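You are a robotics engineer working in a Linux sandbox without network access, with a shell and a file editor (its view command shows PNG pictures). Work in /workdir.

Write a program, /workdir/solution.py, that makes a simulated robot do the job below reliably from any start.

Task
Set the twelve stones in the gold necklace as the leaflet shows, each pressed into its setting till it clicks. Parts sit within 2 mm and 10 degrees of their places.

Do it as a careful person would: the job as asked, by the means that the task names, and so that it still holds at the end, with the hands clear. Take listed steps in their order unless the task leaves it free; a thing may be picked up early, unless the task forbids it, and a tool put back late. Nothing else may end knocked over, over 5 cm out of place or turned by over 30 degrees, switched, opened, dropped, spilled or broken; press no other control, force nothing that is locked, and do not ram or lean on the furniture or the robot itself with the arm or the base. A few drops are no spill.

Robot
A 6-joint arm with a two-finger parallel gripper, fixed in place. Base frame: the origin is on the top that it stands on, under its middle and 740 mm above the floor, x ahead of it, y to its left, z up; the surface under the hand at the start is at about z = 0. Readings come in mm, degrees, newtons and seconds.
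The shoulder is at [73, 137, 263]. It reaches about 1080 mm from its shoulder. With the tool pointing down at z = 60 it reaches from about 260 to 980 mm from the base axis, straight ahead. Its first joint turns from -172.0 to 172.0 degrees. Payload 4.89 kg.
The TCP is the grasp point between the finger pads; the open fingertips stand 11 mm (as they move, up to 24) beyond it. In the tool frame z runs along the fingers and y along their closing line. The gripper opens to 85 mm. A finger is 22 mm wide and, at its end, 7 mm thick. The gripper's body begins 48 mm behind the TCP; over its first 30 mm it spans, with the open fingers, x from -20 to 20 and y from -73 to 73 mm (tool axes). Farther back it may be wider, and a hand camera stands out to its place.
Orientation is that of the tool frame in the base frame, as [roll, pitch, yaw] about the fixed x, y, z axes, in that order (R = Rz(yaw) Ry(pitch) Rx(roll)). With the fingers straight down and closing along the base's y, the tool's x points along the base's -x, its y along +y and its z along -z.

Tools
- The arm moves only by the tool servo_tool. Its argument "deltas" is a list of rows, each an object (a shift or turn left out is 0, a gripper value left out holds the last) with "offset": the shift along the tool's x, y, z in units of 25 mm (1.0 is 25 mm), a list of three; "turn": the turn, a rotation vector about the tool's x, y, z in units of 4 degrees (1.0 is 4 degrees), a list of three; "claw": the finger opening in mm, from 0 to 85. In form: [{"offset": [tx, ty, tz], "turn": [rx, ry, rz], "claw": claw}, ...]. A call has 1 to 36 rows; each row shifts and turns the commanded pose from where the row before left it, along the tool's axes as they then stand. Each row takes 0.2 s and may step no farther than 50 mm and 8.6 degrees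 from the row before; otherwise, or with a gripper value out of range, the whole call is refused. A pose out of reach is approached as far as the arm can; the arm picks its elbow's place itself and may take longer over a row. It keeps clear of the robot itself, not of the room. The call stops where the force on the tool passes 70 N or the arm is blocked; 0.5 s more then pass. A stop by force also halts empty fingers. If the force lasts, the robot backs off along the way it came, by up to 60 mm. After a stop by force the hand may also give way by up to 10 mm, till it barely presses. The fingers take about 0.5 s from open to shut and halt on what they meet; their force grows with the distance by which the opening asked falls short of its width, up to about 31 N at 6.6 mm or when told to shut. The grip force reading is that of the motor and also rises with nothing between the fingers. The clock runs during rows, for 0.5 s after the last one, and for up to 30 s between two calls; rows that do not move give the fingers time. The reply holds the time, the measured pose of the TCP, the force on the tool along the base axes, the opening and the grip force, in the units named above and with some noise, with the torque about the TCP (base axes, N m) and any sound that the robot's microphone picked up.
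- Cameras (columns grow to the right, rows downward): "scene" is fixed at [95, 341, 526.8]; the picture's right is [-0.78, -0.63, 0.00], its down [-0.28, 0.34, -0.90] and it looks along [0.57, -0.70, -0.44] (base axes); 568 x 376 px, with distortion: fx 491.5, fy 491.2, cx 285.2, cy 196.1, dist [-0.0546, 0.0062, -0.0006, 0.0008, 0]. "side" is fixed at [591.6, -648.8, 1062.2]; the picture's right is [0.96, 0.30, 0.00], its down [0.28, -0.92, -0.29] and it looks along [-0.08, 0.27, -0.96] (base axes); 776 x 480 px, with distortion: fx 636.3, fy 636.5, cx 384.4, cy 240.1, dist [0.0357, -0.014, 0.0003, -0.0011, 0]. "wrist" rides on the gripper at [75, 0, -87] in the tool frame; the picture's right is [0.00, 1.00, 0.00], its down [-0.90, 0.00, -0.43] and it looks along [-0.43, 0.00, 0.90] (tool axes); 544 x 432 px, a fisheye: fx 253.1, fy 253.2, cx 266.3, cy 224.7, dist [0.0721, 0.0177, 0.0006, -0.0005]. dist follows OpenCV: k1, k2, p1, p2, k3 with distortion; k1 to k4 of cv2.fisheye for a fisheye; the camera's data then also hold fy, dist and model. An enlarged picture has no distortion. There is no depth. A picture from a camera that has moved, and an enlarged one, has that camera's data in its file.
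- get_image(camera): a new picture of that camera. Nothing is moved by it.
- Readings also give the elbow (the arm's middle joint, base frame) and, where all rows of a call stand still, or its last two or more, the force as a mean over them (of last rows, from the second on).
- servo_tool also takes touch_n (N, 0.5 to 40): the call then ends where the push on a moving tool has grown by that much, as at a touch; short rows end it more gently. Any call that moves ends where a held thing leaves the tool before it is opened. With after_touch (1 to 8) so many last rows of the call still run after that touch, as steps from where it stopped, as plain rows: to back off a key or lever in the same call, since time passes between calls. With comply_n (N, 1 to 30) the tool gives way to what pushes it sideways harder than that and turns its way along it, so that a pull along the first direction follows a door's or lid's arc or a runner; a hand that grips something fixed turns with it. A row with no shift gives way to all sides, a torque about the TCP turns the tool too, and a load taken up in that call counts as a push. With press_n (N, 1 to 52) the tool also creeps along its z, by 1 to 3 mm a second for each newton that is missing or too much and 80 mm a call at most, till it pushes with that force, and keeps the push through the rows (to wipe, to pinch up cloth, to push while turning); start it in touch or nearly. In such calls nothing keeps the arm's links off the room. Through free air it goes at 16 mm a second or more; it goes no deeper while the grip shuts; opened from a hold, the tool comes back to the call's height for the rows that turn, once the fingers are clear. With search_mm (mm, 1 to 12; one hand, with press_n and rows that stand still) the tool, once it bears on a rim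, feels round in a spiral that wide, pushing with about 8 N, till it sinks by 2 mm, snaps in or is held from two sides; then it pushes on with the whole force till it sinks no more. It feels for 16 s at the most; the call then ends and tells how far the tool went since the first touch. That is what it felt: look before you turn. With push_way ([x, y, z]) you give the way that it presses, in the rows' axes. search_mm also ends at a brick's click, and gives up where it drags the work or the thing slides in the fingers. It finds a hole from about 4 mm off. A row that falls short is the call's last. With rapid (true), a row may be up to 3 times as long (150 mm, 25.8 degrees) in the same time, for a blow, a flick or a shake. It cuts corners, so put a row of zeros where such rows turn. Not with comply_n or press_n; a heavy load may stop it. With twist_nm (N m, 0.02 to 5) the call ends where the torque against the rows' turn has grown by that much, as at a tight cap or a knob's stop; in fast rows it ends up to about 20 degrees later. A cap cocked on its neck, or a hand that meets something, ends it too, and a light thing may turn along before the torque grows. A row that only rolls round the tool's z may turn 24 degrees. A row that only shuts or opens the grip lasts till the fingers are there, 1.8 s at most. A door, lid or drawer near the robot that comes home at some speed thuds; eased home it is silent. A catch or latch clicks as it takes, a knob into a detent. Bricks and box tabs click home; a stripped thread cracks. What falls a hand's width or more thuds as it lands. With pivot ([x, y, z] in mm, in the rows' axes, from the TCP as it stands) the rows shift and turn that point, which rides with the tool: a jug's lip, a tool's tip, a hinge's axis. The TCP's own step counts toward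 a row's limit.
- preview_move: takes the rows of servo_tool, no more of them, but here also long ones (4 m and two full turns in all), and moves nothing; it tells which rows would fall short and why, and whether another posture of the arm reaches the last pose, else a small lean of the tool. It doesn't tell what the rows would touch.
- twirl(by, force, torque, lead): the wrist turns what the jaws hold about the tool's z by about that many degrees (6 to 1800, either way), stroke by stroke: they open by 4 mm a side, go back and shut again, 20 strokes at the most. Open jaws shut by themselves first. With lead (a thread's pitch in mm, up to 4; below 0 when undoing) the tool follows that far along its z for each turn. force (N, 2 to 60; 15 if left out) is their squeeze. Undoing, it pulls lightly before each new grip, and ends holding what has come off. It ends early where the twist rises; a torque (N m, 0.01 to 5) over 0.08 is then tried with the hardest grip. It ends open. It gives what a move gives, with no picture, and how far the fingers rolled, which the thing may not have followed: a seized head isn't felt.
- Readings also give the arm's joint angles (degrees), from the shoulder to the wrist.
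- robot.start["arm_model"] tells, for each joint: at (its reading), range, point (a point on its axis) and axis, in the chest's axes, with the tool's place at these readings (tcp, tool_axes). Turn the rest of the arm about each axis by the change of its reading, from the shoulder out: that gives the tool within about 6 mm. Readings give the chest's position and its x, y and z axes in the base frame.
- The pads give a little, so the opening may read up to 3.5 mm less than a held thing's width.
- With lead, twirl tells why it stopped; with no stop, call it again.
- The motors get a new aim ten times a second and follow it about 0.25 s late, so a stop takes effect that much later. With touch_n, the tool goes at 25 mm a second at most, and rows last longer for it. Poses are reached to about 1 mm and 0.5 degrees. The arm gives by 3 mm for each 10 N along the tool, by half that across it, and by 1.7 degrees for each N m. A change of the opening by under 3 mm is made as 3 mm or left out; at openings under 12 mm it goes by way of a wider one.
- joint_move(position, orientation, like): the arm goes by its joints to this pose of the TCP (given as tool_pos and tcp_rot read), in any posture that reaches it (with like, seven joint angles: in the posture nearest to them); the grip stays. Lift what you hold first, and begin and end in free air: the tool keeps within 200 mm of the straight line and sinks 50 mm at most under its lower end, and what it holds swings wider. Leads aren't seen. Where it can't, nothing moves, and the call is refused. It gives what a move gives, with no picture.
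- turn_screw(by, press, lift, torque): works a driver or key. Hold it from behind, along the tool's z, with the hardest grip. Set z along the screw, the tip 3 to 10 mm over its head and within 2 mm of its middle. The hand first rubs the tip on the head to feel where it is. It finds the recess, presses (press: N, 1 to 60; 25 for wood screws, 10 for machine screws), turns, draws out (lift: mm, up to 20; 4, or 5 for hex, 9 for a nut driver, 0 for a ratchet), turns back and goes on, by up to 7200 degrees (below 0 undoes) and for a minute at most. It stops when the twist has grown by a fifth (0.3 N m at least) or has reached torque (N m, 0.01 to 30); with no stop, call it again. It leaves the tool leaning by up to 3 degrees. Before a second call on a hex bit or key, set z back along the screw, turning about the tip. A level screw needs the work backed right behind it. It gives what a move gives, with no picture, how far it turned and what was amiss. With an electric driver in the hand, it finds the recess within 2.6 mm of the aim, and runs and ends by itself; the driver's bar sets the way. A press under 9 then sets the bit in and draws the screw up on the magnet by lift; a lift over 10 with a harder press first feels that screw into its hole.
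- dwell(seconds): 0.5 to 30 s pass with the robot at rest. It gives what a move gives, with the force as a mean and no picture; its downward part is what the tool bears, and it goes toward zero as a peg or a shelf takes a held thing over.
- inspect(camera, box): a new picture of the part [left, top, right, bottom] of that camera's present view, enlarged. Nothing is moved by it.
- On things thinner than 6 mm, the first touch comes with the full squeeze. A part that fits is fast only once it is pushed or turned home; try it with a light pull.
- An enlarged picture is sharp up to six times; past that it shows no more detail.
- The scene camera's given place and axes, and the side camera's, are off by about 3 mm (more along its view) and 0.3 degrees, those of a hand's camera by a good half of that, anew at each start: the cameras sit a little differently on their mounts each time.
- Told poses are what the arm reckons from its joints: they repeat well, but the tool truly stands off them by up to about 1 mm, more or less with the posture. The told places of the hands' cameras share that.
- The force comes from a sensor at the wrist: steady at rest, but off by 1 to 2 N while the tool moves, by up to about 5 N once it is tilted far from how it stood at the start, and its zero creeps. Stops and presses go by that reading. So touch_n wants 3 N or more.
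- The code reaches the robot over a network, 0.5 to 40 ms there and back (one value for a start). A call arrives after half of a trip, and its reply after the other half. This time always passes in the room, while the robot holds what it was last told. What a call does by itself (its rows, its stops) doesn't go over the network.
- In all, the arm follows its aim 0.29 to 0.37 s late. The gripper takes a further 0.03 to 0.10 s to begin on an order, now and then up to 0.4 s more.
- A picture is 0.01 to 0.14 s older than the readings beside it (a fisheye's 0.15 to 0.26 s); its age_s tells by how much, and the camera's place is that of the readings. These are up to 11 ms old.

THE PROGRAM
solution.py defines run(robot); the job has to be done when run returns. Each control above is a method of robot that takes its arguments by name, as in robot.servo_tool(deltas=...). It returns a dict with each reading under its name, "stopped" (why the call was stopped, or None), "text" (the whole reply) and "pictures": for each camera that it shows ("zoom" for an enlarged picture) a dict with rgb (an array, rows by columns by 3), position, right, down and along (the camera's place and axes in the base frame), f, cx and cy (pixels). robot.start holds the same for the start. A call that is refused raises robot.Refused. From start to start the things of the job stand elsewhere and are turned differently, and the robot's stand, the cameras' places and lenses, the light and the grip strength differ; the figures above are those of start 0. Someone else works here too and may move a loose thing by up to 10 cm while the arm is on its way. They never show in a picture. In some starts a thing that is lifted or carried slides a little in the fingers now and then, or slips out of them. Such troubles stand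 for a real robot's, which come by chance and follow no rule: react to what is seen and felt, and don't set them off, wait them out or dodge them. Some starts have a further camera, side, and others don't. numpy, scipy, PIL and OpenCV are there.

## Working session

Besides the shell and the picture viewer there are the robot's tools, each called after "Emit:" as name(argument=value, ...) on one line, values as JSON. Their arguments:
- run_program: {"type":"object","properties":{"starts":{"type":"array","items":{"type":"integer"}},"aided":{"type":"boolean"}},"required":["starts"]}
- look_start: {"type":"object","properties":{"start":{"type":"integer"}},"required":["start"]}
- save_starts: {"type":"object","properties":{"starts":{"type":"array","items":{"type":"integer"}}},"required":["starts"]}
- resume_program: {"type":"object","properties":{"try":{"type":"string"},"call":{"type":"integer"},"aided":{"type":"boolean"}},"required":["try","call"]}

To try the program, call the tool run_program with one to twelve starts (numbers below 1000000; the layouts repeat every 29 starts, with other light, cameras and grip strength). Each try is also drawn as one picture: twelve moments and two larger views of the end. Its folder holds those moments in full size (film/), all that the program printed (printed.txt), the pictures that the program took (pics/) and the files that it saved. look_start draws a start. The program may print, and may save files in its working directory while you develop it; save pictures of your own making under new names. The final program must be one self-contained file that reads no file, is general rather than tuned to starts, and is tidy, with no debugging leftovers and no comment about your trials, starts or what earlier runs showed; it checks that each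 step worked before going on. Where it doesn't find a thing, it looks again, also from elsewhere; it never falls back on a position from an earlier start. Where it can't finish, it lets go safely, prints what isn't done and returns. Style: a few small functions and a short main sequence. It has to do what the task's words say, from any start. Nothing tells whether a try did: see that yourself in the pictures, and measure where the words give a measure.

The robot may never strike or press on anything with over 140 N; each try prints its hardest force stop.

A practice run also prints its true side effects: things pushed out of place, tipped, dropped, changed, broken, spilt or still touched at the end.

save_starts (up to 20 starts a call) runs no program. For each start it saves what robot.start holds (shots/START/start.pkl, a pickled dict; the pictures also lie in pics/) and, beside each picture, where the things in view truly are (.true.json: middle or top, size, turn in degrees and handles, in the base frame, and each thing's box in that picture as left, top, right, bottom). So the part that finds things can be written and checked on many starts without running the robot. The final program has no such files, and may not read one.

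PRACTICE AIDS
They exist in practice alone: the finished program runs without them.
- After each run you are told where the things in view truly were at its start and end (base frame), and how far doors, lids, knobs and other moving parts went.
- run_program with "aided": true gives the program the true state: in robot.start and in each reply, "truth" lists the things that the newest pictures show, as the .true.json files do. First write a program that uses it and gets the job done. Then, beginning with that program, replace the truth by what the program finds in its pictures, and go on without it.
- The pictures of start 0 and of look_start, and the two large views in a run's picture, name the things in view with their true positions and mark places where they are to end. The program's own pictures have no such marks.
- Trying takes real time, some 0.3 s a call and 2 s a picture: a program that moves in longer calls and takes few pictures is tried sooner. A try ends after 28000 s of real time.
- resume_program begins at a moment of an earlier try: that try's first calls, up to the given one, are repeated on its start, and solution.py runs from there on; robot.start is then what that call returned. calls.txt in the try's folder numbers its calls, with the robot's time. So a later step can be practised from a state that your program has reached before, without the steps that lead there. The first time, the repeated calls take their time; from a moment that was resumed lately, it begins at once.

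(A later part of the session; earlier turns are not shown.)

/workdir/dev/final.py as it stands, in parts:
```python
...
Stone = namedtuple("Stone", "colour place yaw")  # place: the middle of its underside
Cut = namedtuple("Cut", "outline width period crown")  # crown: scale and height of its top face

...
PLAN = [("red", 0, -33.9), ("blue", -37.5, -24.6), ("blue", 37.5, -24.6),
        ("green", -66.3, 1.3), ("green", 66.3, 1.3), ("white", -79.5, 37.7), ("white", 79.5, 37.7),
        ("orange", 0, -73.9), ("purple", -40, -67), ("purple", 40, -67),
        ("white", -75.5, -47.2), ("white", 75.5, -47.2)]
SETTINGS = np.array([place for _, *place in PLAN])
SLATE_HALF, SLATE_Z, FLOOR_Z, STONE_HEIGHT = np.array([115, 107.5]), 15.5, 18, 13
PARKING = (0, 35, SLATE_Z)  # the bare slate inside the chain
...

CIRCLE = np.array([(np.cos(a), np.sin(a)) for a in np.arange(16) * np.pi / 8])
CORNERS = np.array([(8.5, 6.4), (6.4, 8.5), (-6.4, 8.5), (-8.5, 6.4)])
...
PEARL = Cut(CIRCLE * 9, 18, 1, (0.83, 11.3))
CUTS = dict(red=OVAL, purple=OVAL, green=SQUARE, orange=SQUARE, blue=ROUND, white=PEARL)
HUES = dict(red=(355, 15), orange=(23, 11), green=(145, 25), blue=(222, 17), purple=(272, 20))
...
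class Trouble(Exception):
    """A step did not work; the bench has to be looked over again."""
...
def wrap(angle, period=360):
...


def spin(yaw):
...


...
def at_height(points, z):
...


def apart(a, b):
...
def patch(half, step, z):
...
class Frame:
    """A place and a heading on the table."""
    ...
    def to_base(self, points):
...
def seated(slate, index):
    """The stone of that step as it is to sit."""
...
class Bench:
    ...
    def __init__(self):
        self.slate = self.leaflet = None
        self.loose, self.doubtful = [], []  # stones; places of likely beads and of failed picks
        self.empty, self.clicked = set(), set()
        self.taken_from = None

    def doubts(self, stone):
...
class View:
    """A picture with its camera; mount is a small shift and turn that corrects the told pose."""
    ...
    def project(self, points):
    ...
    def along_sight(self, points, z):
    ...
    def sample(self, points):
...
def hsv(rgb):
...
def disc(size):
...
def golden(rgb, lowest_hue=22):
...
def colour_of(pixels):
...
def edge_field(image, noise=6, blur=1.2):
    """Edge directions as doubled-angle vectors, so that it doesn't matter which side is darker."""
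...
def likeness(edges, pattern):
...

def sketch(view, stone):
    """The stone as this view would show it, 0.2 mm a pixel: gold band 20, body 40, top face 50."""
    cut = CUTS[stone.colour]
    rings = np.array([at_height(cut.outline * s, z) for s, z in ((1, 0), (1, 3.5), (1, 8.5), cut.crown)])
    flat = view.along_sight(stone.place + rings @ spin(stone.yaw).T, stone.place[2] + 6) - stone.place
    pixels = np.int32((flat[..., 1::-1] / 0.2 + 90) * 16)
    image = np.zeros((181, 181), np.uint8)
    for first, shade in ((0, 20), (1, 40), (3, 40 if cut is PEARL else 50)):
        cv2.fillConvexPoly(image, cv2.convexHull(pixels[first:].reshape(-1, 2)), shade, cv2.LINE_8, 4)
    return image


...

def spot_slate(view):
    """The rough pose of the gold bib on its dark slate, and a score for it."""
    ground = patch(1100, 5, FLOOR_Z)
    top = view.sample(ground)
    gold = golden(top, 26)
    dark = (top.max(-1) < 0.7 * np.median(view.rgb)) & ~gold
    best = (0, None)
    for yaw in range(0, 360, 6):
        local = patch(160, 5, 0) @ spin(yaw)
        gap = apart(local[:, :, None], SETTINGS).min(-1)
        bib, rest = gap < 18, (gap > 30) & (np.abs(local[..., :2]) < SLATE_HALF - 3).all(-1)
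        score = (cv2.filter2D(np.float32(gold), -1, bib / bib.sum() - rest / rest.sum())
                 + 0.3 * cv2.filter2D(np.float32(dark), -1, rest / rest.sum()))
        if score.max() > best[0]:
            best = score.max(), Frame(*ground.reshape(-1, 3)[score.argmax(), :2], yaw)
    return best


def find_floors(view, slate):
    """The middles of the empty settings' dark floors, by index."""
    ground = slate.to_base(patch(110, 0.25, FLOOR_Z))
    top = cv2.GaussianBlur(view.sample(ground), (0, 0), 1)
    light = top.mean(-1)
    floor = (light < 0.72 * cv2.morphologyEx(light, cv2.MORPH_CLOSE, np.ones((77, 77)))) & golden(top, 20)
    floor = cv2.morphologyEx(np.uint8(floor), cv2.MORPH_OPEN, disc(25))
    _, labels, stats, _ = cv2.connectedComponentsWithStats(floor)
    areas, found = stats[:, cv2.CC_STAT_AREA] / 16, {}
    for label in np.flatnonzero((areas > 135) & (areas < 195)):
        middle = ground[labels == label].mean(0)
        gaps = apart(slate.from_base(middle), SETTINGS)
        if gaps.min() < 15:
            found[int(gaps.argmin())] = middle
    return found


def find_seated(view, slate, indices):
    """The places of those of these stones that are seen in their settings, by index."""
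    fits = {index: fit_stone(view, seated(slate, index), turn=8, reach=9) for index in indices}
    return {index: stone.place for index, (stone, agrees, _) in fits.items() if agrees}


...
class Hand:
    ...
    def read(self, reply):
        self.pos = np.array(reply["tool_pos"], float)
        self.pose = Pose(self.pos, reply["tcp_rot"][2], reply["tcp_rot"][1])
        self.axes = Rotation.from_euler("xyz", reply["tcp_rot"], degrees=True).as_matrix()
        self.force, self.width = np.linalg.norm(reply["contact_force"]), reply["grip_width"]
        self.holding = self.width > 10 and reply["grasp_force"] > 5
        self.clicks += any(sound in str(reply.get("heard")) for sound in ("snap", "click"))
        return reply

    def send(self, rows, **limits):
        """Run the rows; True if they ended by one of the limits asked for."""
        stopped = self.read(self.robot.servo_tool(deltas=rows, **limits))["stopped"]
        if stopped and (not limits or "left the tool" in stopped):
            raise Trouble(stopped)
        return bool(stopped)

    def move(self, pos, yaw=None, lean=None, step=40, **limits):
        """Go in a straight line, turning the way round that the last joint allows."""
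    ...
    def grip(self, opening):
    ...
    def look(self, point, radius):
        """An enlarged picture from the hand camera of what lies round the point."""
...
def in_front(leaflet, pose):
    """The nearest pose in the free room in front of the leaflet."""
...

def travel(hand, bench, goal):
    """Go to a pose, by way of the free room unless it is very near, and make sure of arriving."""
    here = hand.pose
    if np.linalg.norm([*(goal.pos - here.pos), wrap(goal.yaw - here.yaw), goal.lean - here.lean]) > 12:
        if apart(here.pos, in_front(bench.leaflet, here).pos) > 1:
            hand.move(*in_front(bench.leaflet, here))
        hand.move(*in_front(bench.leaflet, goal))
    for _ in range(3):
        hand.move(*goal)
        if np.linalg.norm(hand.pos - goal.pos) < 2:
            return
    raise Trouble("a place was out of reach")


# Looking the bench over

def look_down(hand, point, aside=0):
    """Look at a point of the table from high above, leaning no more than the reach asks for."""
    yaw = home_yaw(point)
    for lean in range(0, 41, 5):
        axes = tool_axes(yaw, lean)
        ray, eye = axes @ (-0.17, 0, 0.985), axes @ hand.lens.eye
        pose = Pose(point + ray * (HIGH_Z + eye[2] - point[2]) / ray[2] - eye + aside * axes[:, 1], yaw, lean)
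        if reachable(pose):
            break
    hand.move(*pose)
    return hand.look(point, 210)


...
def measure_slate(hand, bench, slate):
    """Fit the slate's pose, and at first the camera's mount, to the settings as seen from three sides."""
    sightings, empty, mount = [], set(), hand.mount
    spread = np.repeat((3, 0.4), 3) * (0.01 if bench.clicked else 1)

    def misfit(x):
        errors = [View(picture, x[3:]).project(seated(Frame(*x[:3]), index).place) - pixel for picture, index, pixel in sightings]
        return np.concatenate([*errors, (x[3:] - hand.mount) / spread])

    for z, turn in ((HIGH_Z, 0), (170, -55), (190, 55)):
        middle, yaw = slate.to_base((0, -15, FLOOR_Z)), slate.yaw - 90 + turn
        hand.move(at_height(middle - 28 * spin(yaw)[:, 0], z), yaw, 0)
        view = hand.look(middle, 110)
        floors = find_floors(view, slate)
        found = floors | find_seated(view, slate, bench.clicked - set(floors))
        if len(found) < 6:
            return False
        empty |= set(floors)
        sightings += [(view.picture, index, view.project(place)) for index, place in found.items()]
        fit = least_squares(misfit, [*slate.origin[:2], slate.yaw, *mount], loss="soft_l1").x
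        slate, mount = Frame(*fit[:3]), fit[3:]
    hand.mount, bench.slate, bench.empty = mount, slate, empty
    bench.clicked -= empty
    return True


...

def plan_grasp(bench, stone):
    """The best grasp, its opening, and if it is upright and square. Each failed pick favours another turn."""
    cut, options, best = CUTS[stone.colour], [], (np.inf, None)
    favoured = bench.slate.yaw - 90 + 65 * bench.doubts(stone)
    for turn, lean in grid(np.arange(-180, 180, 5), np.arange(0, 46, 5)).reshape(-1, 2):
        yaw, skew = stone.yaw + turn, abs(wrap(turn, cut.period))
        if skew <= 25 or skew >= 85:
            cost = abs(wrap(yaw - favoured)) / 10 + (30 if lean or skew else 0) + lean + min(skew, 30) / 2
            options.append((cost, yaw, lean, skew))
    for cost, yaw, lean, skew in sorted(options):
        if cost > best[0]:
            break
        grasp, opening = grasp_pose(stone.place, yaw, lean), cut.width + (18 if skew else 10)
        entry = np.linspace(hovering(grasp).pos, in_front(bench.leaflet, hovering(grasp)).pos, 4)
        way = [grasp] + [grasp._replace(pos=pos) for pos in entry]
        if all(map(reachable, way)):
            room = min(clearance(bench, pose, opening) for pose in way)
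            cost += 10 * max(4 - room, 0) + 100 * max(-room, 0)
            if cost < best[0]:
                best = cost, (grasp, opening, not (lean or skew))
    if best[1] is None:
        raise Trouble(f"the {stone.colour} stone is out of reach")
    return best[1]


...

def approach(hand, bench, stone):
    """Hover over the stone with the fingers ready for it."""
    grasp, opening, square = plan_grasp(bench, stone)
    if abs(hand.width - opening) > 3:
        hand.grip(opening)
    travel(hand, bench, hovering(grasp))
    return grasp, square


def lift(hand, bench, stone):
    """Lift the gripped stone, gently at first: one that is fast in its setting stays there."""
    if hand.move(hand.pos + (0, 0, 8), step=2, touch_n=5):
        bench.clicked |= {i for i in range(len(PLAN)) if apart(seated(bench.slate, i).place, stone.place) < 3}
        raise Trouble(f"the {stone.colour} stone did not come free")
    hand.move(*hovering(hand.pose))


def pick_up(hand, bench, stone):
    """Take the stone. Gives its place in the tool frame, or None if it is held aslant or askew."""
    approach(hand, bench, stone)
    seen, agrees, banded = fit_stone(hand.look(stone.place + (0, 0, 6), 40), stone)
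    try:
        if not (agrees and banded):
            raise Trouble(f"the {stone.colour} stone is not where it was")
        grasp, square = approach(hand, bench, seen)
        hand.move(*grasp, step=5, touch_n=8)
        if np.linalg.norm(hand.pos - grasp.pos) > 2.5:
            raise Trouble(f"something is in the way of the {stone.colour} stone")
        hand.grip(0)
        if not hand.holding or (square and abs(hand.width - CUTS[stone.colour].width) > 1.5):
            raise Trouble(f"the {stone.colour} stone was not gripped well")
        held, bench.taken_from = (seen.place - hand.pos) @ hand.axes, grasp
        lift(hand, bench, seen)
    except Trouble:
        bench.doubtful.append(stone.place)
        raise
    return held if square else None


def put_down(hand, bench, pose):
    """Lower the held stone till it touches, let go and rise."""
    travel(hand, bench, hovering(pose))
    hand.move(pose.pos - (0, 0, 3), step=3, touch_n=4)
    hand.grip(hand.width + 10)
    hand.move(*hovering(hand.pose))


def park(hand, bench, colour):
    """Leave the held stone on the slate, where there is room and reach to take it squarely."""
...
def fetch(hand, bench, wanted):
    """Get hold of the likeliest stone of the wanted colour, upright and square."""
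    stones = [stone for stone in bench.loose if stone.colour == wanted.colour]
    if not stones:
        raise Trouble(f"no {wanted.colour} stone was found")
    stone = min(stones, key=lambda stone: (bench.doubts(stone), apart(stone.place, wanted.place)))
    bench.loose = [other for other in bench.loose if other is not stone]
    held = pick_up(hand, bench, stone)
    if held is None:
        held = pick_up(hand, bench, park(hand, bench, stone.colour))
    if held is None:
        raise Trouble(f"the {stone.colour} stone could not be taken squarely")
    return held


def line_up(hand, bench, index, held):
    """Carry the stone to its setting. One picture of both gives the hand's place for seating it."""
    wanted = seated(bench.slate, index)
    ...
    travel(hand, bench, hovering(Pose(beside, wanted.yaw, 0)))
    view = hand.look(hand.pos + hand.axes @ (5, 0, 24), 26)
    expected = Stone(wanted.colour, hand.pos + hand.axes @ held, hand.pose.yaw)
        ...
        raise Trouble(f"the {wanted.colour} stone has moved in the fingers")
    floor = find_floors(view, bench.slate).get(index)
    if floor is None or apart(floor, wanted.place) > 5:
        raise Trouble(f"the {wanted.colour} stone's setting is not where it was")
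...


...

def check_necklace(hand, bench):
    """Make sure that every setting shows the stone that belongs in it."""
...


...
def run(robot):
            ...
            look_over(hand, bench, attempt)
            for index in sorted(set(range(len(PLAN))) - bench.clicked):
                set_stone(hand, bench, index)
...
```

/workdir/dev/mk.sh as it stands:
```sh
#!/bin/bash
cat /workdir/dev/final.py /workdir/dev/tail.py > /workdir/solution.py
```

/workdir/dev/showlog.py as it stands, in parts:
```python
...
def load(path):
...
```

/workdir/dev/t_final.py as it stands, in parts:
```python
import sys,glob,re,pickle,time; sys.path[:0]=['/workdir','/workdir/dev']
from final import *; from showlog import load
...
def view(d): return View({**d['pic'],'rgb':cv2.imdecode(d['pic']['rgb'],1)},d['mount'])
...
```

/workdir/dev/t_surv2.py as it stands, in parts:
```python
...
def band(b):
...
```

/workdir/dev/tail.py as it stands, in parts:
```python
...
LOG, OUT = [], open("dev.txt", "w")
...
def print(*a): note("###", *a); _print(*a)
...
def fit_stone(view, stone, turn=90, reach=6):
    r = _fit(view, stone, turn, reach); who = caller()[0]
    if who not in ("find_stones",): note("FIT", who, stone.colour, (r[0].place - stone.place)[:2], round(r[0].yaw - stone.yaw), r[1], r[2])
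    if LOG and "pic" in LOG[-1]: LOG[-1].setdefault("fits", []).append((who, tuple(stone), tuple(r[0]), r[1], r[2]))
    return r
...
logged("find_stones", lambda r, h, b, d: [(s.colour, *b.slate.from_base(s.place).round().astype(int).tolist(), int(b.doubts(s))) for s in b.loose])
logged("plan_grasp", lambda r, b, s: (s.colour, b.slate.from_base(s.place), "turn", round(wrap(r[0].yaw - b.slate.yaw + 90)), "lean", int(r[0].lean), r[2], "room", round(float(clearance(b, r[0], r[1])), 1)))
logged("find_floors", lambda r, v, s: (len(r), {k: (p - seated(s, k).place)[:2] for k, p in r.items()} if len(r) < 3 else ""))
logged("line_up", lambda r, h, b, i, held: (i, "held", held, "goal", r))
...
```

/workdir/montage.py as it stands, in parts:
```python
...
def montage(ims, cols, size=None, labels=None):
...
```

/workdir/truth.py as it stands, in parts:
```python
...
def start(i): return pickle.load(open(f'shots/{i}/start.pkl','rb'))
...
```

View /workdir/tmp/m.png

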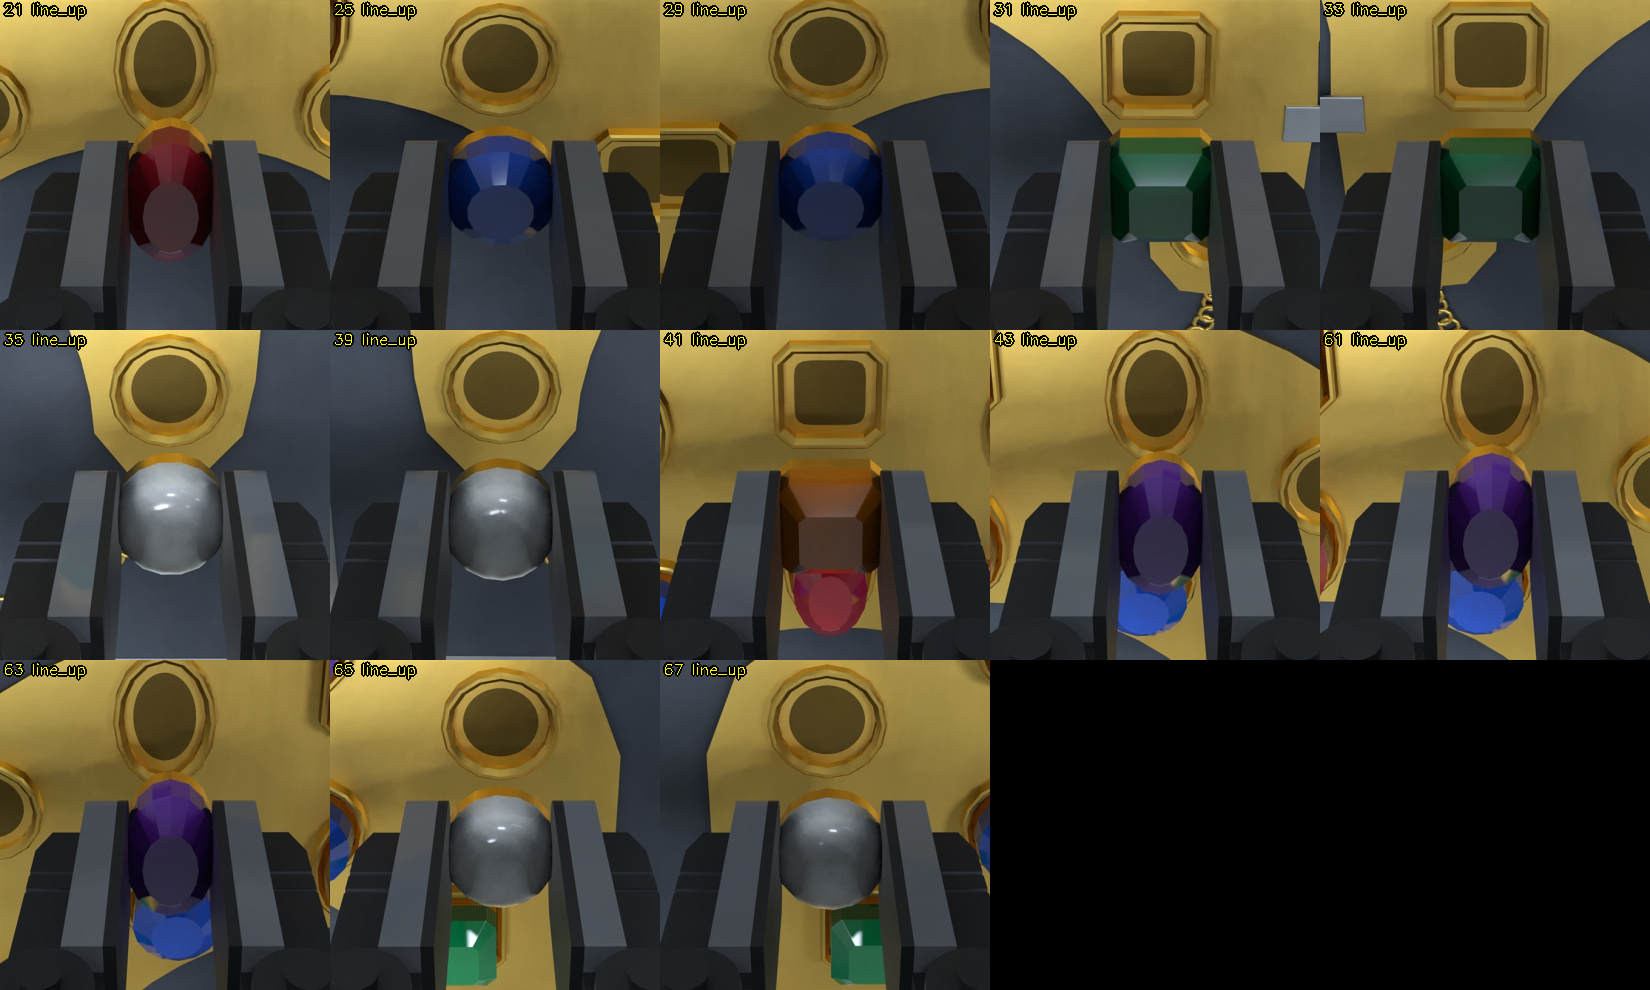

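```bash
cd /workdir && cat > dev/t_floor2.py <<'EOF'
import sys,glob,pickle; sys.path[:0]=['/workdir','/workdir/dev']
from final import *; from showlog import load; from montage import montage
L=load('runs/013_start5/log.pkl'); sl=Frame(324.8,706.9,45); ims=[];labs=[]
for n,k in ((43,8),(61,8),(63,9),(21,0),(41,7)):
    e=L[n]; v=View(e['pic'],e['mount'])
    ground=sl.to_base(patch(25,0.25,FLOOR_Z)+(*SETTINGS[k],0))
    top=cv2.GaussianBlur(v.sample(ground),(0,0),1); light=top.mean(-1); cl=cv2.morphologyEx(light,cv2.MORPH_CLOSE,np.ones((77,77)))
    m=(light<0.72*cl)&golden(top,20); o=cv2.morphologyEx(np.uint8(m),cv2.MORPH_OPEN,disc(25))
    ims+=[top[...,::-1],np.uint8(255*light/cl),np.uint8(m*128+o*127)]; labs+=[n,'',o.sum()/16]
cv2.imwrite('tmp/m.png',montage(ims,6,(240,240),labs))
EOF
python3 dev/t_floor2.py
```

```text
(no output)
```

View /workdir/tmp/m.png

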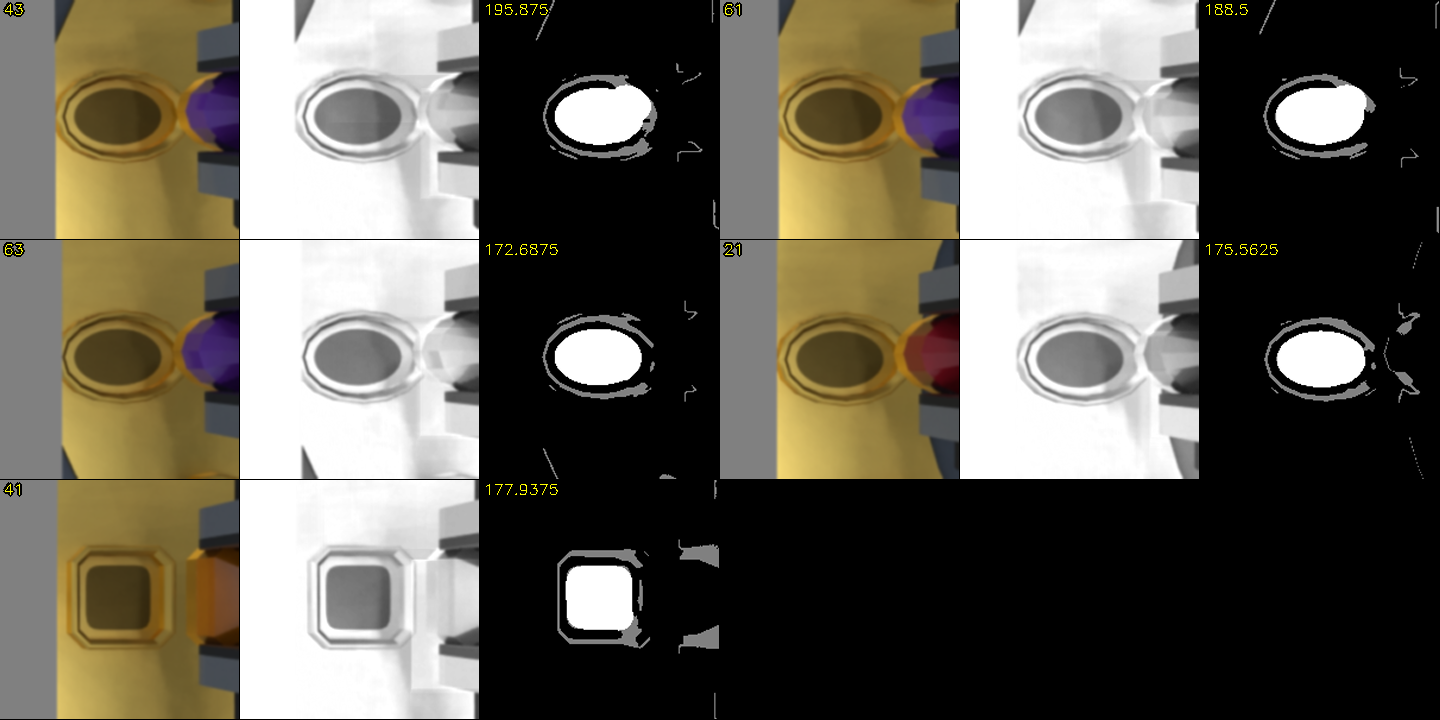

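```bash
cd /workdir && cp dev/final.py dev/final_v1.py && python3 - <<'EOF'
s=open('dev/final.py').read()
s=s.replace('''Cut = namedtuple("Cut", "outline width period crown")  # crown: scale and height of its top face''','''Cut = namedtuple("Cut", "outline width period layers")''')
a=s.index('CIRCLE = np.array'); b=s.index('CUTS = dict')
s=s[:a]+'''# A shape is a stack of outlines: scale, height, and the shade that it is sketched in from there up.
BAND, BODY, TOP = 20, 40, 50
GEM = [(1, 0, BAND), (1, 3.5, BODY), (1, 8.5, BODY), (0.57, 12.5, TOP)]
DOME = [(1, 0, BAND), (1, 3.5, BODY), (1, 8.5, BODY), (0.83, 11.3, BODY)]
FLOOR = [(0.8, 0, BODY)]
CIRCLE = np.array([(np.cos(a), np.sin(a)) for a in np.arange(16) * np.pi / 8])
CORNERS = np.array([(8.5, 6.4), (6.4, 8.5), (-6.4, 8.5), (-8.5, 6.4)])
OVAL = Cut(CIRCLE * (11.5, 7.5), 15, 180, GEM)
SQUARE = Cut(np.vstack([CORNERS, -CORNERS]), 17, 90, GEM)
ROUND, PEARL = Cut(CIRCLE * 9, 18, 1, GEM), Cut(CIRCLE * 9, 18, 1, DOME)
'''+s[b:]
a=s.index('def sketch('); b=s.index('def spot_slate(')
s=s[:a]+'''def sketch(view, stone, layers, level):
    """How the view would show the shape on a level plane through it, at 0.2 mm a pixel."""
    rings = np.array([at_height(CUTS[stone.colour].outline * scale, z) for scale, z, _ in layers])
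    flat = view.along_sight(stone.place + rings @ spin(stone.yaw).T, stone.place[2] + level) - stone.place
    pixels = np.int32((flat[..., 1::-1] / 0.2 + 90) * 16)
    image = np.zeros((181, 181), np.uint8)
    for first, (_, _, shade) in enumerate(layers):
        cv2.fillConvexPoly(image, cv2.convexHull(pixels[first:].reshape(-1, 2)), shade, cv2.LINE_8, 4)
    return image


def match(view, stone, layers, turn, reach):
    """Shift and turn a sketch to fit the picture's edges: the score, the pose, the sketch and what it covers."""
    level, limit = np.mean(layers, 0)[1], min(turn, CUTS[stone.colour].period // 2)
    top = view.sample(stone.place + patch(18 + reach, 0.2, level))
    edges, fits = edge_field(top), []
    for yaw in stone.yaw + np.arange(-limit, limit + 1, 2):
        drawn = sketch(view, stone._replace(yaw=yaw), layers, level)
        score = likeness(edges, edge_field(drawn))
        i, j = np.unravel_index(score.argmax(), score.shape)
        moved = Stone(stone.colour, stone.place + (0.2 * i - reach, 0.2 * j - reach, 0), yaw)
        fits.append((score[i, j], moved, drawn, top[i:i + 181, j:j + 181]))
    return max(fits, key=lambda fit: fit[0])


def fit_stone(view, stone, turn=90, reach=6):
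    """The stone as the view shows it, if its shape and colour agree, and if it has a stone's gold band."""
    score, stone, drawn, crop = match(view, stone, CUTS[stone.colour].layers, turn, reach)
    agrees = score > 0.5 and colour_of(crop[drawn > BAND]) == stone.colour
    return stone, agrees, golden(crop)[drawn == BAND].sum() >= 0.12 * (drawn == BAND).sum()


def find_floor(view, stone, reach):
    """The middle of the floor of this stone's setting, or None if no empty setting shows there."""
    score, floor, drawn, crop = match(view, stone, FLOOR, 0, reach)
    return floor.place if score > 0.55 and golden(crop)[drawn > 0].mean() > 0.7 else None


'''+s[b:]
open('dev/final.py','w').write(s)
EOF
cat > dev/t_floor3.py <<'EOF'
import sys,glob,pickle,re; sys.path[:0]=['/workdir','/workdir/dev']
from final import *; import final_v1; from showlog import load; from montage import montage
np.set_printoptions(suppress=True,precision=2,linewidth=200)
R={}; rng=np.random.default_rng(0); bad=[]
def add(tag,v,sl,k,reach,blob=None):
    st=seated(sl,k); s2=st._replace(place=st.place+(*rng.uniform(-reach/2,reach/2,2),0),yaw=st.yaw+rng.uniform(-3,3)*(reach>6))
    sc,f,dr,cr=match(v,s2,FLOOR,0,reach); g=golden(cr)[dr>0].mean(); h,s,_=hsv(cr)
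    R.setdefault(tag,[]).append((sc,g,apart(f.place,st.place),apart(f.place,blob) if blob is not None else 0,np.median(h[dr>0]),np.median(s[dr>0])))
    if tag in('cal','held','slate') and (sc<0.55 or g<0.7): bad.append((cr[...,::-1],f"{tag} {sc:.2f} {g:.2f}"))
    if tag=='end' and sc>0.55 and g>0.5: bad.append((cr[...,::-1],f"{tag} {sc:.2f} {g:.2f}"))
for f in sorted(glob.glob('runs/0*/log.pkl')):
    if not 'runs/008'<f<'runs/012' : continue
    L=load(f); fr=[e for e in L if e['tag']=='frames']
    if not fr: continue
    sl=Frame(*fr[0]['slate']); mount=L[-1].get('mount',np.zeros(6))
    for e in L:
        if e['tag'] in('cal','slate'):
            v=View(e['pic'],mount); fl=final_v1.find_floors(v,sl)
            for k in range(12): add(e['tag'],v,sl,k,14,fl.get(k))
        if e['tag']=='held' and 'start37' not in f:
            v=View(e['pic'],mount); add('held',v,sl,e['n'],6,final_v1.find_floors(v,sl).get(e['n']))
        if e['tag']=='end':
            v=View(e['pic'],mount)
            for k in range(12):
                if any(apart(t['centre'],seated(sl,k).place)<5 for t in e['truth']): add('end',v,sl,k,14)
for k,r in R.items():
    r=np.array(r); print(k,len(r),*[f"\n  {n} {np.percentile(r[:,i],[0,1,5,50,95,99,100])}" for i,n in enumerate(('score','gold','err','vsblob','hue','sat'))])
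print(len(bad))
if bad: cv2.imwrite('tmp/m.png',montage([b[0] for b in bad[:50]],10,(160,160),[b[1] for b in bad[:50]]))
EOF
python3 dev/t_floor3.py
```

```text
slate 228 
  score [0.86 0.87 0.9  0.94 0.96 0.96 0.96] 
  gold [0.93 0.97 0.99 1.   1.   1.   1.  ] 
  err [0.06 0.09 0.24 0.59 1.79 2.25 2.48] 
  vsblob [0.   0.   0.02 0.11 0.21 0.24 0.27] 
  hue [38.65 38.82 39.45 42.47 45.47 46.46 46.6 ] 
  sat [0.57 0.57 0.58 0.64 0.69 0.7  0.71]
cal 684 
  score [0.86 0.88 0.91 0.95 0.96 0.97 0.97] 
  gold [0.92 0.97 1.   1.   1.   1.   1.  ] 
  err [0.   0.03 0.07 0.22 0.46 0.6  0.69] 
  vsblob [0.   0.01 0.03 0.09 0.16 0.2  0.23] 
  hue [37.89 38.31 39.31 42.31 44.98 46.06 46.29] 
  sat [0.57 0.57 0.57 0.64 0.69 0.71 0.75]
held 205 
  score [0.   0.87 0.87 0.9  0.92 0.93 0.93] 
  gold [0. 1. 1. 1. 1. 1. 1.] 
  err [0.02 0.07 0.15 0.59 1.48 2.13 4.44] 
  vsblob [0.   0.   0.02 0.13 0.76 0.99 1.08] 
  hue [ 0.   37.63 38.5  41.33 43.55 44.12 44.4 ] 
  sat [0.   0.59 0.62 0.69 0.74 0.76 0.76]
end 202 
  score [0.44 0.48 0.54 0.75 0.84 0.85 0.87] 
  gold [0.   0.   0.   0.   0.44 0.55 0.71] 
  err [0.38 0.53 1.21 3.1  5.01 5.41 5.47] 
  vsblob [0. 0. 0. 0. 0. 0. 0.] 
  hue [  1.3   10.92  17.07 143.17 274.26 283.4  336.  ] 
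  sat [0.   0.01 0.02 0.14 0.76 0.82 0.83]
7
```

View /workdir/tmp/m.png

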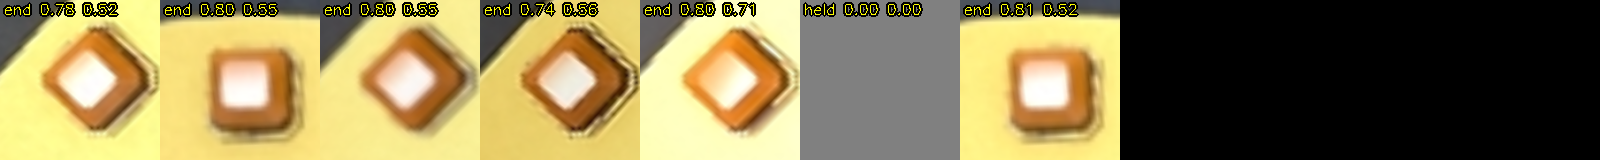

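```bash
cd /workdir && python3 - <<'EOF'
s=open('dev/final.py').read()
def between(a,b,new):
    global s
    i=s.index(a); j=s.index(b,i); s=s[:i]+new+s[j:]
def rep(a,b):
    global s
    assert s.count(a)==1,(a,s.count(a)); s=s.replace(a,b)
between('def find_floor(','def spot_slate(','')
between('def find_floors(','def find_seated(','''def find_floors(view, slate, indices, reach):
    """The middles of those of these settings that are seen to be empty, by index."""
    fits = {index: match(view, seated(slate, index), FLOOR, 0, reach) for index in indices}
    return {index: floor.place for index, (score, floor, drawn, crop) in fits.items()
            if score > 0.7 and golden(crop, 31)[drawn > 0].mean() > 0.8}


''')
rep('floors = find_floors(view, slate)','floors = find_floors(view, slate, STEPS, 14)')
rep('floor = find_floors(view, bench.slate).get(index)\n    if floor is None or apart(floor, wanted.place) > 5:','floor = find_floors(view, bench.slate, [index], 7).get(index)\n    if floor is None:')
rep('hand.axes @ (5, 0, 24), 26)','hand.axes @ (3, 0, 28), 30)')
rep('SETTINGS = np.array([place for _, *place in PLAN])\n','STEPS = range(len(PLAN))\nSETTINGS = np.array([place for _, *place in PLAN])\n')
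rep('for i in range(len(PLAN)) if','for i in STEPS if')
rep('sorted(set(range(len(PLAN))) - bench.clicked)','sorted(set(STEPS) - bench.clicked)')
between('def travel(','# Looking the bench over','''def travel(hand, bench, goal):
    """Go to a pose, by way of the free room unless it is very near, and make sure of arriving."""
    gates = [in_front(bench.leaflet, pose) for pose in (hand.pose, goal)] if hand.gap(goal) > 12 else []
    for pose in gates + [goal] * 3:
        if hand.gap(pose) > 1.5:
            hand.move(*pose)
    if hand.gap(goal) > 3:
        raise Trouble("a place was out of reach")


''')
rep('''    def send(self, rows''','''    def gap(self, pose):
        return np.linalg.norm([*(pose.pos - self.pos), wrap(pose.yaw - self.pose.yaw), pose.lean - self.pose.lean])

    def send(self, rows''')
rep('''any(sound in str(reply.get("heard")) for sound in ("snap", "click"))
        return reply
''','''any(sound in str(reply.get("heard")) for sound in ("snap", "click"))
''')
rep('''        stopped = self.read(self.robot.servo_tool(deltas=rows, **limits))["stopped"]
''','''        reply = self.robot.servo_tool(deltas=rows, **limits)
        self.read(reply)
        stopped = reply["stopped"]
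''')
rep('def plan_grasp(bench, stone):','def plan_grasp(bench, stone, tries):')
rep('Each failed pick favours another turn.','Each new try favours another turn.')
rep('65 * bench.doubts(stone)','65 * tries')
rep('def approach(hand, bench, stone):','def approach(hand, bench, stone, tries):')
rep('= plan_grasp(bench, stone)','= plan_grasp(bench, stone, tries)')
between('def pick_up(','def put_down(','''def pick_up(hand, bench, stone, tries):
    """Take the stone. Gives its place in the tool frame, or None if it is held aslant or askew."""
    approach(hand, bench, stone, tries)
    stone, agrees, banded = fit_stone(hand.look(stone.place + (0, 0, 6), 40), stone)
    if not (agrees and banded):
        raise Trouble(f"the {stone.colour} stone is not where it was")
    grasp, square = approach(hand, bench, stone, tries)
    hand.move(*grasp, step=5, touch_n=8)
    if hand.gap(grasp) > 3:
        raise Trouble(f"something is in the way of the {stone.colour} stone")
    hand.grip(0)
    if not hand.holding or (square and abs(hand.width - CUTS[stone.colour].width) > 1.5):
        raise Trouble(f"the {stone.colour} stone was not gripped well")
    held, bench.taken_from = (stone.place - hand.pos) @ hand.axes, grasp
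    lift(hand, bench, stone)
    return held if square else None


''')
between('    bench.loose = [other','    if held is None:\n        raise','''    tries = bench.doubts(stone)
    bench.doubtful.append(stone.place)
    bench.loose = [other for other in bench.loose if other is not stone]
    held = pick_up(hand, bench, stone, tries)
    if held is None:
        held = pick_up(hand, bench, park(hand, bench, stone.colour), tries)
''')
rep('places of likely beads and of failed picks','places of likely beads and of earlier picks')
open('dev/final.py','w').write(s)
t=open('dev/tail.py').read()
t=t.replace('lambda r, b, s: (s.colour','lambda r, b, s, n: (s.colour').replace('lambda r, v, s: (len(r)','lambda r, v, s, i, re: (len(r)')
t=t.replace('''def fit_stone(view, stone, turn=90, reach=6):''','''_match = match
SCORE = [0]
def match(*a):
    r = _match(*a); SCORE[0] = round(float(r[0]), 2); return r
def fit_stone(view, stone, turn=90, reach=6):''').replace('r[1], r[2])\n    if LOG','SCORE[0], r[1], r[2])\n    if LOG')
open('dev/tail.py','w').write(t)
EOF
dev/mk.sh; python3 - <<'EOF'
import sys; sys.path[:0]=['/workdir','/workdir/dev']
from final import *; import truth
np.set_printoptions(suppress=True,precision=2,linewidth=200)
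out=[]
for i in range(40):
    rgb=truth.start(i)['pictures']['wrist']['rgb'][60:200,120:420].reshape(-1,3).astype(float); rgb=rgb[rgb.mean(1)>90]
    m=np.median(rgb/rgb.mean(1,keepdims=True),0); out.append((*m,1-m.min()/m.max(),np.median(rgb)))
print(np.percentile(out,[0,10,50,90,100],axis=0))
EOF
```

```text
[[  0.95   1.     0.89   0.01 123.  ]
 [  0.96   1.     0.94   0.02 135.9 ]
 [  1.     1.02   0.98   0.05 163.  ]
 [  1.04   1.03   1.02   0.11 189.7 ]
 [  1.09   1.03   1.06   0.18 210.  ]]
```

```bash
cd /workdir && cat > dev/t_col.py <<'EOF'
import sys,glob,pickle,re; sys.path[:0]=['/workdir','/workdir/dev']
from final import *; from showlog import load
np.set_printoptions(suppress=True,precision=2,linewidth=200)
def gains(rgb):
    px=rgb[rgb.mean(-1)>90].astype(float); tint=np.median(px/px.mean(1,keepdims=True),0); return tint.max()/tint
def kind_of(t): return next((k for k in CUTS if k in t["name"]), None) if ("stone" in t["name"] or "button" in t["name"]) else None
R={}
for f in sorted(glob.glob('runs/0*/log.pkl')):
    if f<'runs/008': continue
    L=load(f); g=gains(cv2.imread(f[:-7]+'pics/000_wrist.png')[...,::-1]) if len(L)>5 else None
    if g is None: continue
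    sv=[e for e in L if e['tag'] in('survey','look_down')][1:4]
    print(f,g,[gains(e['pic']['rgb']) for e in sv])
    for e in L:
        if e['tag'] not in('close','held','survey','end','pick_up','line_up','look_down','check_necklace'): continue
        tag=dict(pick_up='close',line_up='held',look_down='survey',check_necklace='end').get(e['tag'],e['tag'])
        for bal in (0,1):
            v=View({**e['pic'],'rgb':np.uint8(np.clip(e['pic']['rgb']*(g if bal else 1),0,255))},e['mount'])
            for t in e['truth']:
                k=kind_of(t); c=np.array(t['centre'])+(0,0,2); px=v.project(c)
                if not k or not((px>30)&(px<np.array(v.rgb.shape[1::-1])-30)).all() or (tag in('close','held') and apart(c,e['pos'])>15): continue
                p=v.sample(c+patch(7,0.5,0))[disc(29)>0]; h,s,_=hsv(p[None]); sat=s>0.3
                hue=np.median(wrap(h[sat]-HUES[k][0])) if k!='white' and sat.any() else 0
                share=np.mean(s<0.2) if k=='white' else np.mean((abs(wrap(h-HUES[k][0]))<HUES[k][1])&sat)
                R.setdefault((tag,k,bal),[]).append((hue,share,np.median(s)))
for k in sorted(R):
    r=np.array(R[k]); print(k,len(r),'hue',np.percentile(r[:,0],[0,50,100]),'share',np.percentile(r[:,1],[0,5,50]),'sat',np.percentile(r[:,2],[0,50,100]))
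EOF
python3 dev/t_col.py
```

```text
runs/008_start3/log.pkl [1.   1.   1.02] [array([1.  , 1.  , 1.03]), array([1.  , 1.  , 1.02]), array([1.  , 1.  , 1.03])]
runs/009_start1/log.pkl [1.03 1.   1.01] [array([1.03, 1.  , 1.03]), array([1.03, 1.  , 1.02]), array([1.02, 1.  , 1.02])]
runs/010_start14/log.pkl [1.03 1.   1.06] [array([1.03, 1.  , 1.06]), array([1.03, 1.  , 1.06]), array([1.03, 1.  , 1.06])]
runs/010_start15/log.pkl [1.   1.04 1.09] [array([1.  , 1.04, 1.1 ]), array([1.  , 1.03, 1.09]), array([1.  , 1.04, 1.09])]
runs/010_start4/log.pkl [1.05 1.   1.03] [array([1.05, 1.  , 1.03]), array([1.05, 1.  , 1.03]), array([1.05, 1.  , 1.03])]
runs/010_start5/log.pkl [1.11 1.05 1.  ] [array([1.12, 1.05, 1.  ]), array([1.12, 1.05, 1.  ]), array([1.12, 1.05, 1.  ])]
runs/010_start7/log.pkl [1.09 1.03 1.  ] [array([1.09, 1.03, 1.  ]), array([1.09, 1.03, 1.  ]), array([1.09, 1.03, 1.  ])]
runs/011_start28/log.pkl [1.07 1.01 1.  ] [array([1.07, 1.  , 1.  ]), array([1.07, 1.01, 1.  ]), array([1.07, 1.01, 1.  ])]
runs/011_start29/log.pkl [1.01 1.   1.06] [array([1.01, 1.  , 1.08]), array([1.01, 1.  , 1.08]), array([1.  , 1.  , 1.08])]
runs/011_start31/log.pkl [1.01 1.   1.03] [array([1.01, 1.  , 1.03]), array([1.01, 1.  , 1.03]), array([1.01, 1.  , 1.03])]
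runs/011_start35/log.pkl [1.   1.02 1.11] [array([1.  , 1.02, 1.12]), array([1.  , 1.02, 1.11]), array([1.  , 1.02, 1.12])]
runs/011_start37/log.pkl [1.01 1.   1.02] [array([1.01, 1.  , 1.02]), array([1.01, 1.  , 1.02]), array([1.01, 1.  , 1.02])]
runs/011_start38/log.pkl [1.01 1.   1.05] [array([1.02, 1.  , 1.04]), array([1.02, 1.  , 1.04]), array([1.02, 1.  , 1.04])]
runs/011_start39/log.pkl [1.   1.   1.07] [array([1.01, 1.  , 1.07]), array([1.01, 1.  , 1.07]), array([1.  , 1.  , 1.07])]
runs/011_start40/log.pkl [1.   1.01 1.07] [array([1.  , 1.01, 1.08]), array([1.  , 1.01, 1.07]), array([1.  , 1.01, 1.07])]
runs/011_start41/log.pkl [1.03 1.   1.01] [array([1.04, 1.  , 1.01]), array([1.04, 1.  , 1.  ]), array([1.04, 1.  , 1.  ])]
runs/011_start42/log.pkl [1.04 1.   1.03] [array([1.04, 1.  , 1.03]), array([1.04, 1.  , 1.03]), array([1.04, 1.  , 1.03])]
runs/011_start5/log.pkl [1.11 1.05 1.  ] [array([1.12, 1.05, 1.  ]), array([1.12, 1.05, 1.  ]), array([1.12, 1.05, 1.  ])]
runs/011_start7/log.pkl [1.09 1.03 1.  ] [array([1.09, 1.03, 1.  ]), array([1.09, 1.03, 1.  ]), array([1.09, 1.03, 1.  ])]
runs/013_start5/log.pkl [1.11 1.05 1.  ] [array([1.09, 1.04, 1.  ]), array([1.11, 1.04, 1.  ]), array([1.12, 1.05, 1.  ])]
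runs/013_start7/log.pkl [1.09 1.03 1.  ] [array([1.07, 1.01, 1.  ]), array([1.07, 1.01, 1.  ]), array([1.08, 1.02, 1.  ])]
('close', 'blue', 0) 50 hue [-0.4   1.82  3.33] share [0.96 1.   1.  ] sat [0.52 0.71 0.78]
('close', 'blue', 1) 50 hue [0.97 2.78 4.15] share [0.96 1.   1.  ] sat [0.56 0.7  0.78]
('close', 'green', 0) 42 hue [-13.26  -1.46   4.09] share [0.69 0.72 1.  ] sat [0.46 0.64 0.9 ]
('close', 'green', 1) 42 hue [-5.41 -1.4   2.64] share [0.68 0.72 1.  ] sat [0.47 0.63 0.9 ]
('close', 'orange', 0) 19 hue [2.36 4.64 8.03] share [0.94 0.96 1.  ] sat [0.66 0.76 0.86]
('close', 'orange', 1) 19 hue [2.26 3.28 6.25] share [0.92 0.96 1.  ] sat [0.69 0.76 0.87]
('close', 'purple', 0) 40 hue [-10.71  -4.95   2.52] share [0.6  0.91 0.97] sat [0.4  0.61 0.68]
('close', 'purple', 1) 40 hue [-5.91 -4.03  0.38] share [0.61 0.91 0.97] sat [0.41 0.61 0.68]
('close', 'red', 0) 20 hue [-0.85  2.32  5.  ] share [0.83 0.94 0.98] sat [0.57 0.67 0.74]
('close', 'red', 1) 20 hue [0.76 1.47 2.31] share [0.82 0.94 0.98] sat [0.56 0.68 0.74]
('close', 'white', 0) 89 hue [0. 0. 0.] share [1. 1. 1.] sat [0.   0.06 0.11]
('close', 'white', 1) 89 hue [0. 0. 0.] share [1. 1. 1.] sat [0.   0.01 0.04]
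('end', 'blue', 0) 38 hue [ 0.86  3.76 10.5 ] share [0.27 0.33 0.96] sat [0.07 0.57 0.83]
('end', 'blue', 1) 38 hue [ 0.68  5.45 10.8 ] share [0.32 0.35 0.96] sat [0.07 0.59 0.81]
('end', 'green', 0) 39 hue [-6.71 -1.14  4.6 ] share [0.93 0.94 0.99] sat [0.58 0.73 0.85]
('end', 'green', 1) 39 hue [-4.08 -0.08  2.27] share [0.93 0.94 1.  ] sat [0.56 0.73 0.85]
('end', 'orange', 0) 19 hue [1.83 5.   9.86] share [0.34 0.34 0.41] sat [0.07 0.24 0.88]
('end', 'orange', 1) 19 hue [1.   3.73 9.8 ] share [0.34 0.34 0.4 ] sat [0.07 0.19 0.88]
('end', 'purple', 0) 38 hue [-10.33  -1.41  10.5 ] share [0.21 0.26 0.86] sat [0.03 0.56 0.74]
('end', 'purple', 1) 38 hue [-3.14 -0.64  2.39] share [0.25 0.29 0.85] sat [0.04 0.57 0.73]
('end', 'red', 0) 19 hue [-2.2  5.  11. ] share [0.17 0.18 0.26] sat [0.05 0.12 0.84]
('end', 'red', 1) 19 hue [-0.97  2.91  9.51] share [0.18 0.19 0.28] sat [0.04 0.1  0.85]
('end', 'white', 0) 77 hue [0. 0. 0.] share [0.95 0.99 1.  ] sat [0.   0.04 0.12]
('end', 'white', 1) 77 hue [0. 0. 0.] share [0.96 1.   1.  ] sat [0.   0.02 0.05]
('held', 'blue', 0) 38 hue [0.96 2.69 5.65] share [0.51 0.85 0.99] sat [0.34 0.49 0.63]
('held', 'blue', 1) 38 hue [3.41 4.52 5.8 ] share [0.89 0.91 0.99] sat [0.39 0.48 0.66]
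('held', 'green', 0) 38 hue [-8.2  -1.55  8.53] share [0.24 0.25 0.44] sat [0.21 0.28 0.45]
('held', 'green', 1) 38 hue [-5.8  -0.29  2.69] share [0.21 0.24 0.41] sat [0.2  0.27 0.43]
('held', 'orange', 0) 19 hue [-1.23  0.75  2.54] share [0.87 0.91 1.  ] sat [0.36 0.48 0.58]
('held', 'orange', 1) 19 hue [-3.   -1.05  0.08] share [0.87 0.93 1.  ] sat [0.41 0.47 0.54]
('held', 'purple', 0) 39 hue [-14.58  -6.62   0.5 ] share [0.48 0.52 0.66] sat [0.29 0.46 0.58]
('held', 'purple', 1) 39 hue [-9.65 -6.17 -3.84] share [0.55 0.56 0.91] sat [0.33 0.47 0.56]
('held', 'red', 0) 19 hue [-1.32  2.33  8.87] share [0.5  0.53 0.71] sat [0.34 0.45 0.6 ]
('held', 'red', 1) 19 hue [-0.38  1.13  2.78] share [0.52 0.53 0.75] sat [0.33 0.46 0.6 ]
('held', 'white', 0) 75 hue [0. 0. 0.] share [1. 1. 1.] sat [0.03 0.07 0.1 ]
('held', 'white', 1) 75 hue [0. 0. 0.] share [1. 1. 1.] sat [0.01 0.02 0.04]
('survey', 'blue', 0) 159 hue [-1.12  0.99  4.27] share [0.   0.44 1.  ] sat [0.03 0.74 0.85]
('survey', 'blue', 1) 159 hue [0.   1.5  4.86] share [0.   0.45 1.  ] sat [0.05 0.74 0.85]
('survey', 'green', 0) 137 hue [-9.78 -0.29  7.81] share [0.21 0.56 1.  ] sat [0.03 0.69 0.79]
('survey', 'green', 1) 137 hue [-5.38 -0.38  3.75] share [0.21 0.52 1.  ] sat [0.03 0.69 0.79]
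('survey', 'orange', 0) 63 hue [ 1.62  7.71 17.24] share [0.1  0.42 1.  ] sat [0.11 0.8  0.91]
('survey', 'orange', 1) 63 hue [ 1.11  6.69 18.84] share [0.11 0.39 1.  ] sat [0.07 0.8  0.91]
('survey', 'purple', 0) 118 hue [-13.65  -3.82   3.45] share [0.17 0.34 0.99] sat [0.07 0.63 0.71]
('survey', 'purple', 1) 118 hue [-6.17 -2.55  0.  ] share [0.25 0.34 0.99] sat [0.07 0.63 0.7 ]
('survey', 'red', 0) 63 hue [-4.68  1.39  5.79] share [0.26 0.53 0.99] sat [0.08 0.7  0.77]
('survey', 'red', 1) 63 hue [-1.67  1.25  3.18] share [0.29 0.53 1.  ] sat [0.09 0.71 0.79]
('survey', 'white', 0) 295 hue [0. 0. 0.] share [0.98 1.   1.  ] sat [0.   0.04 0.14]
('survey', 'white', 1) 295 hue [0. 0. 0.] share [0.99 1.   1.  ] sat [0.   0.02 0.06]
```

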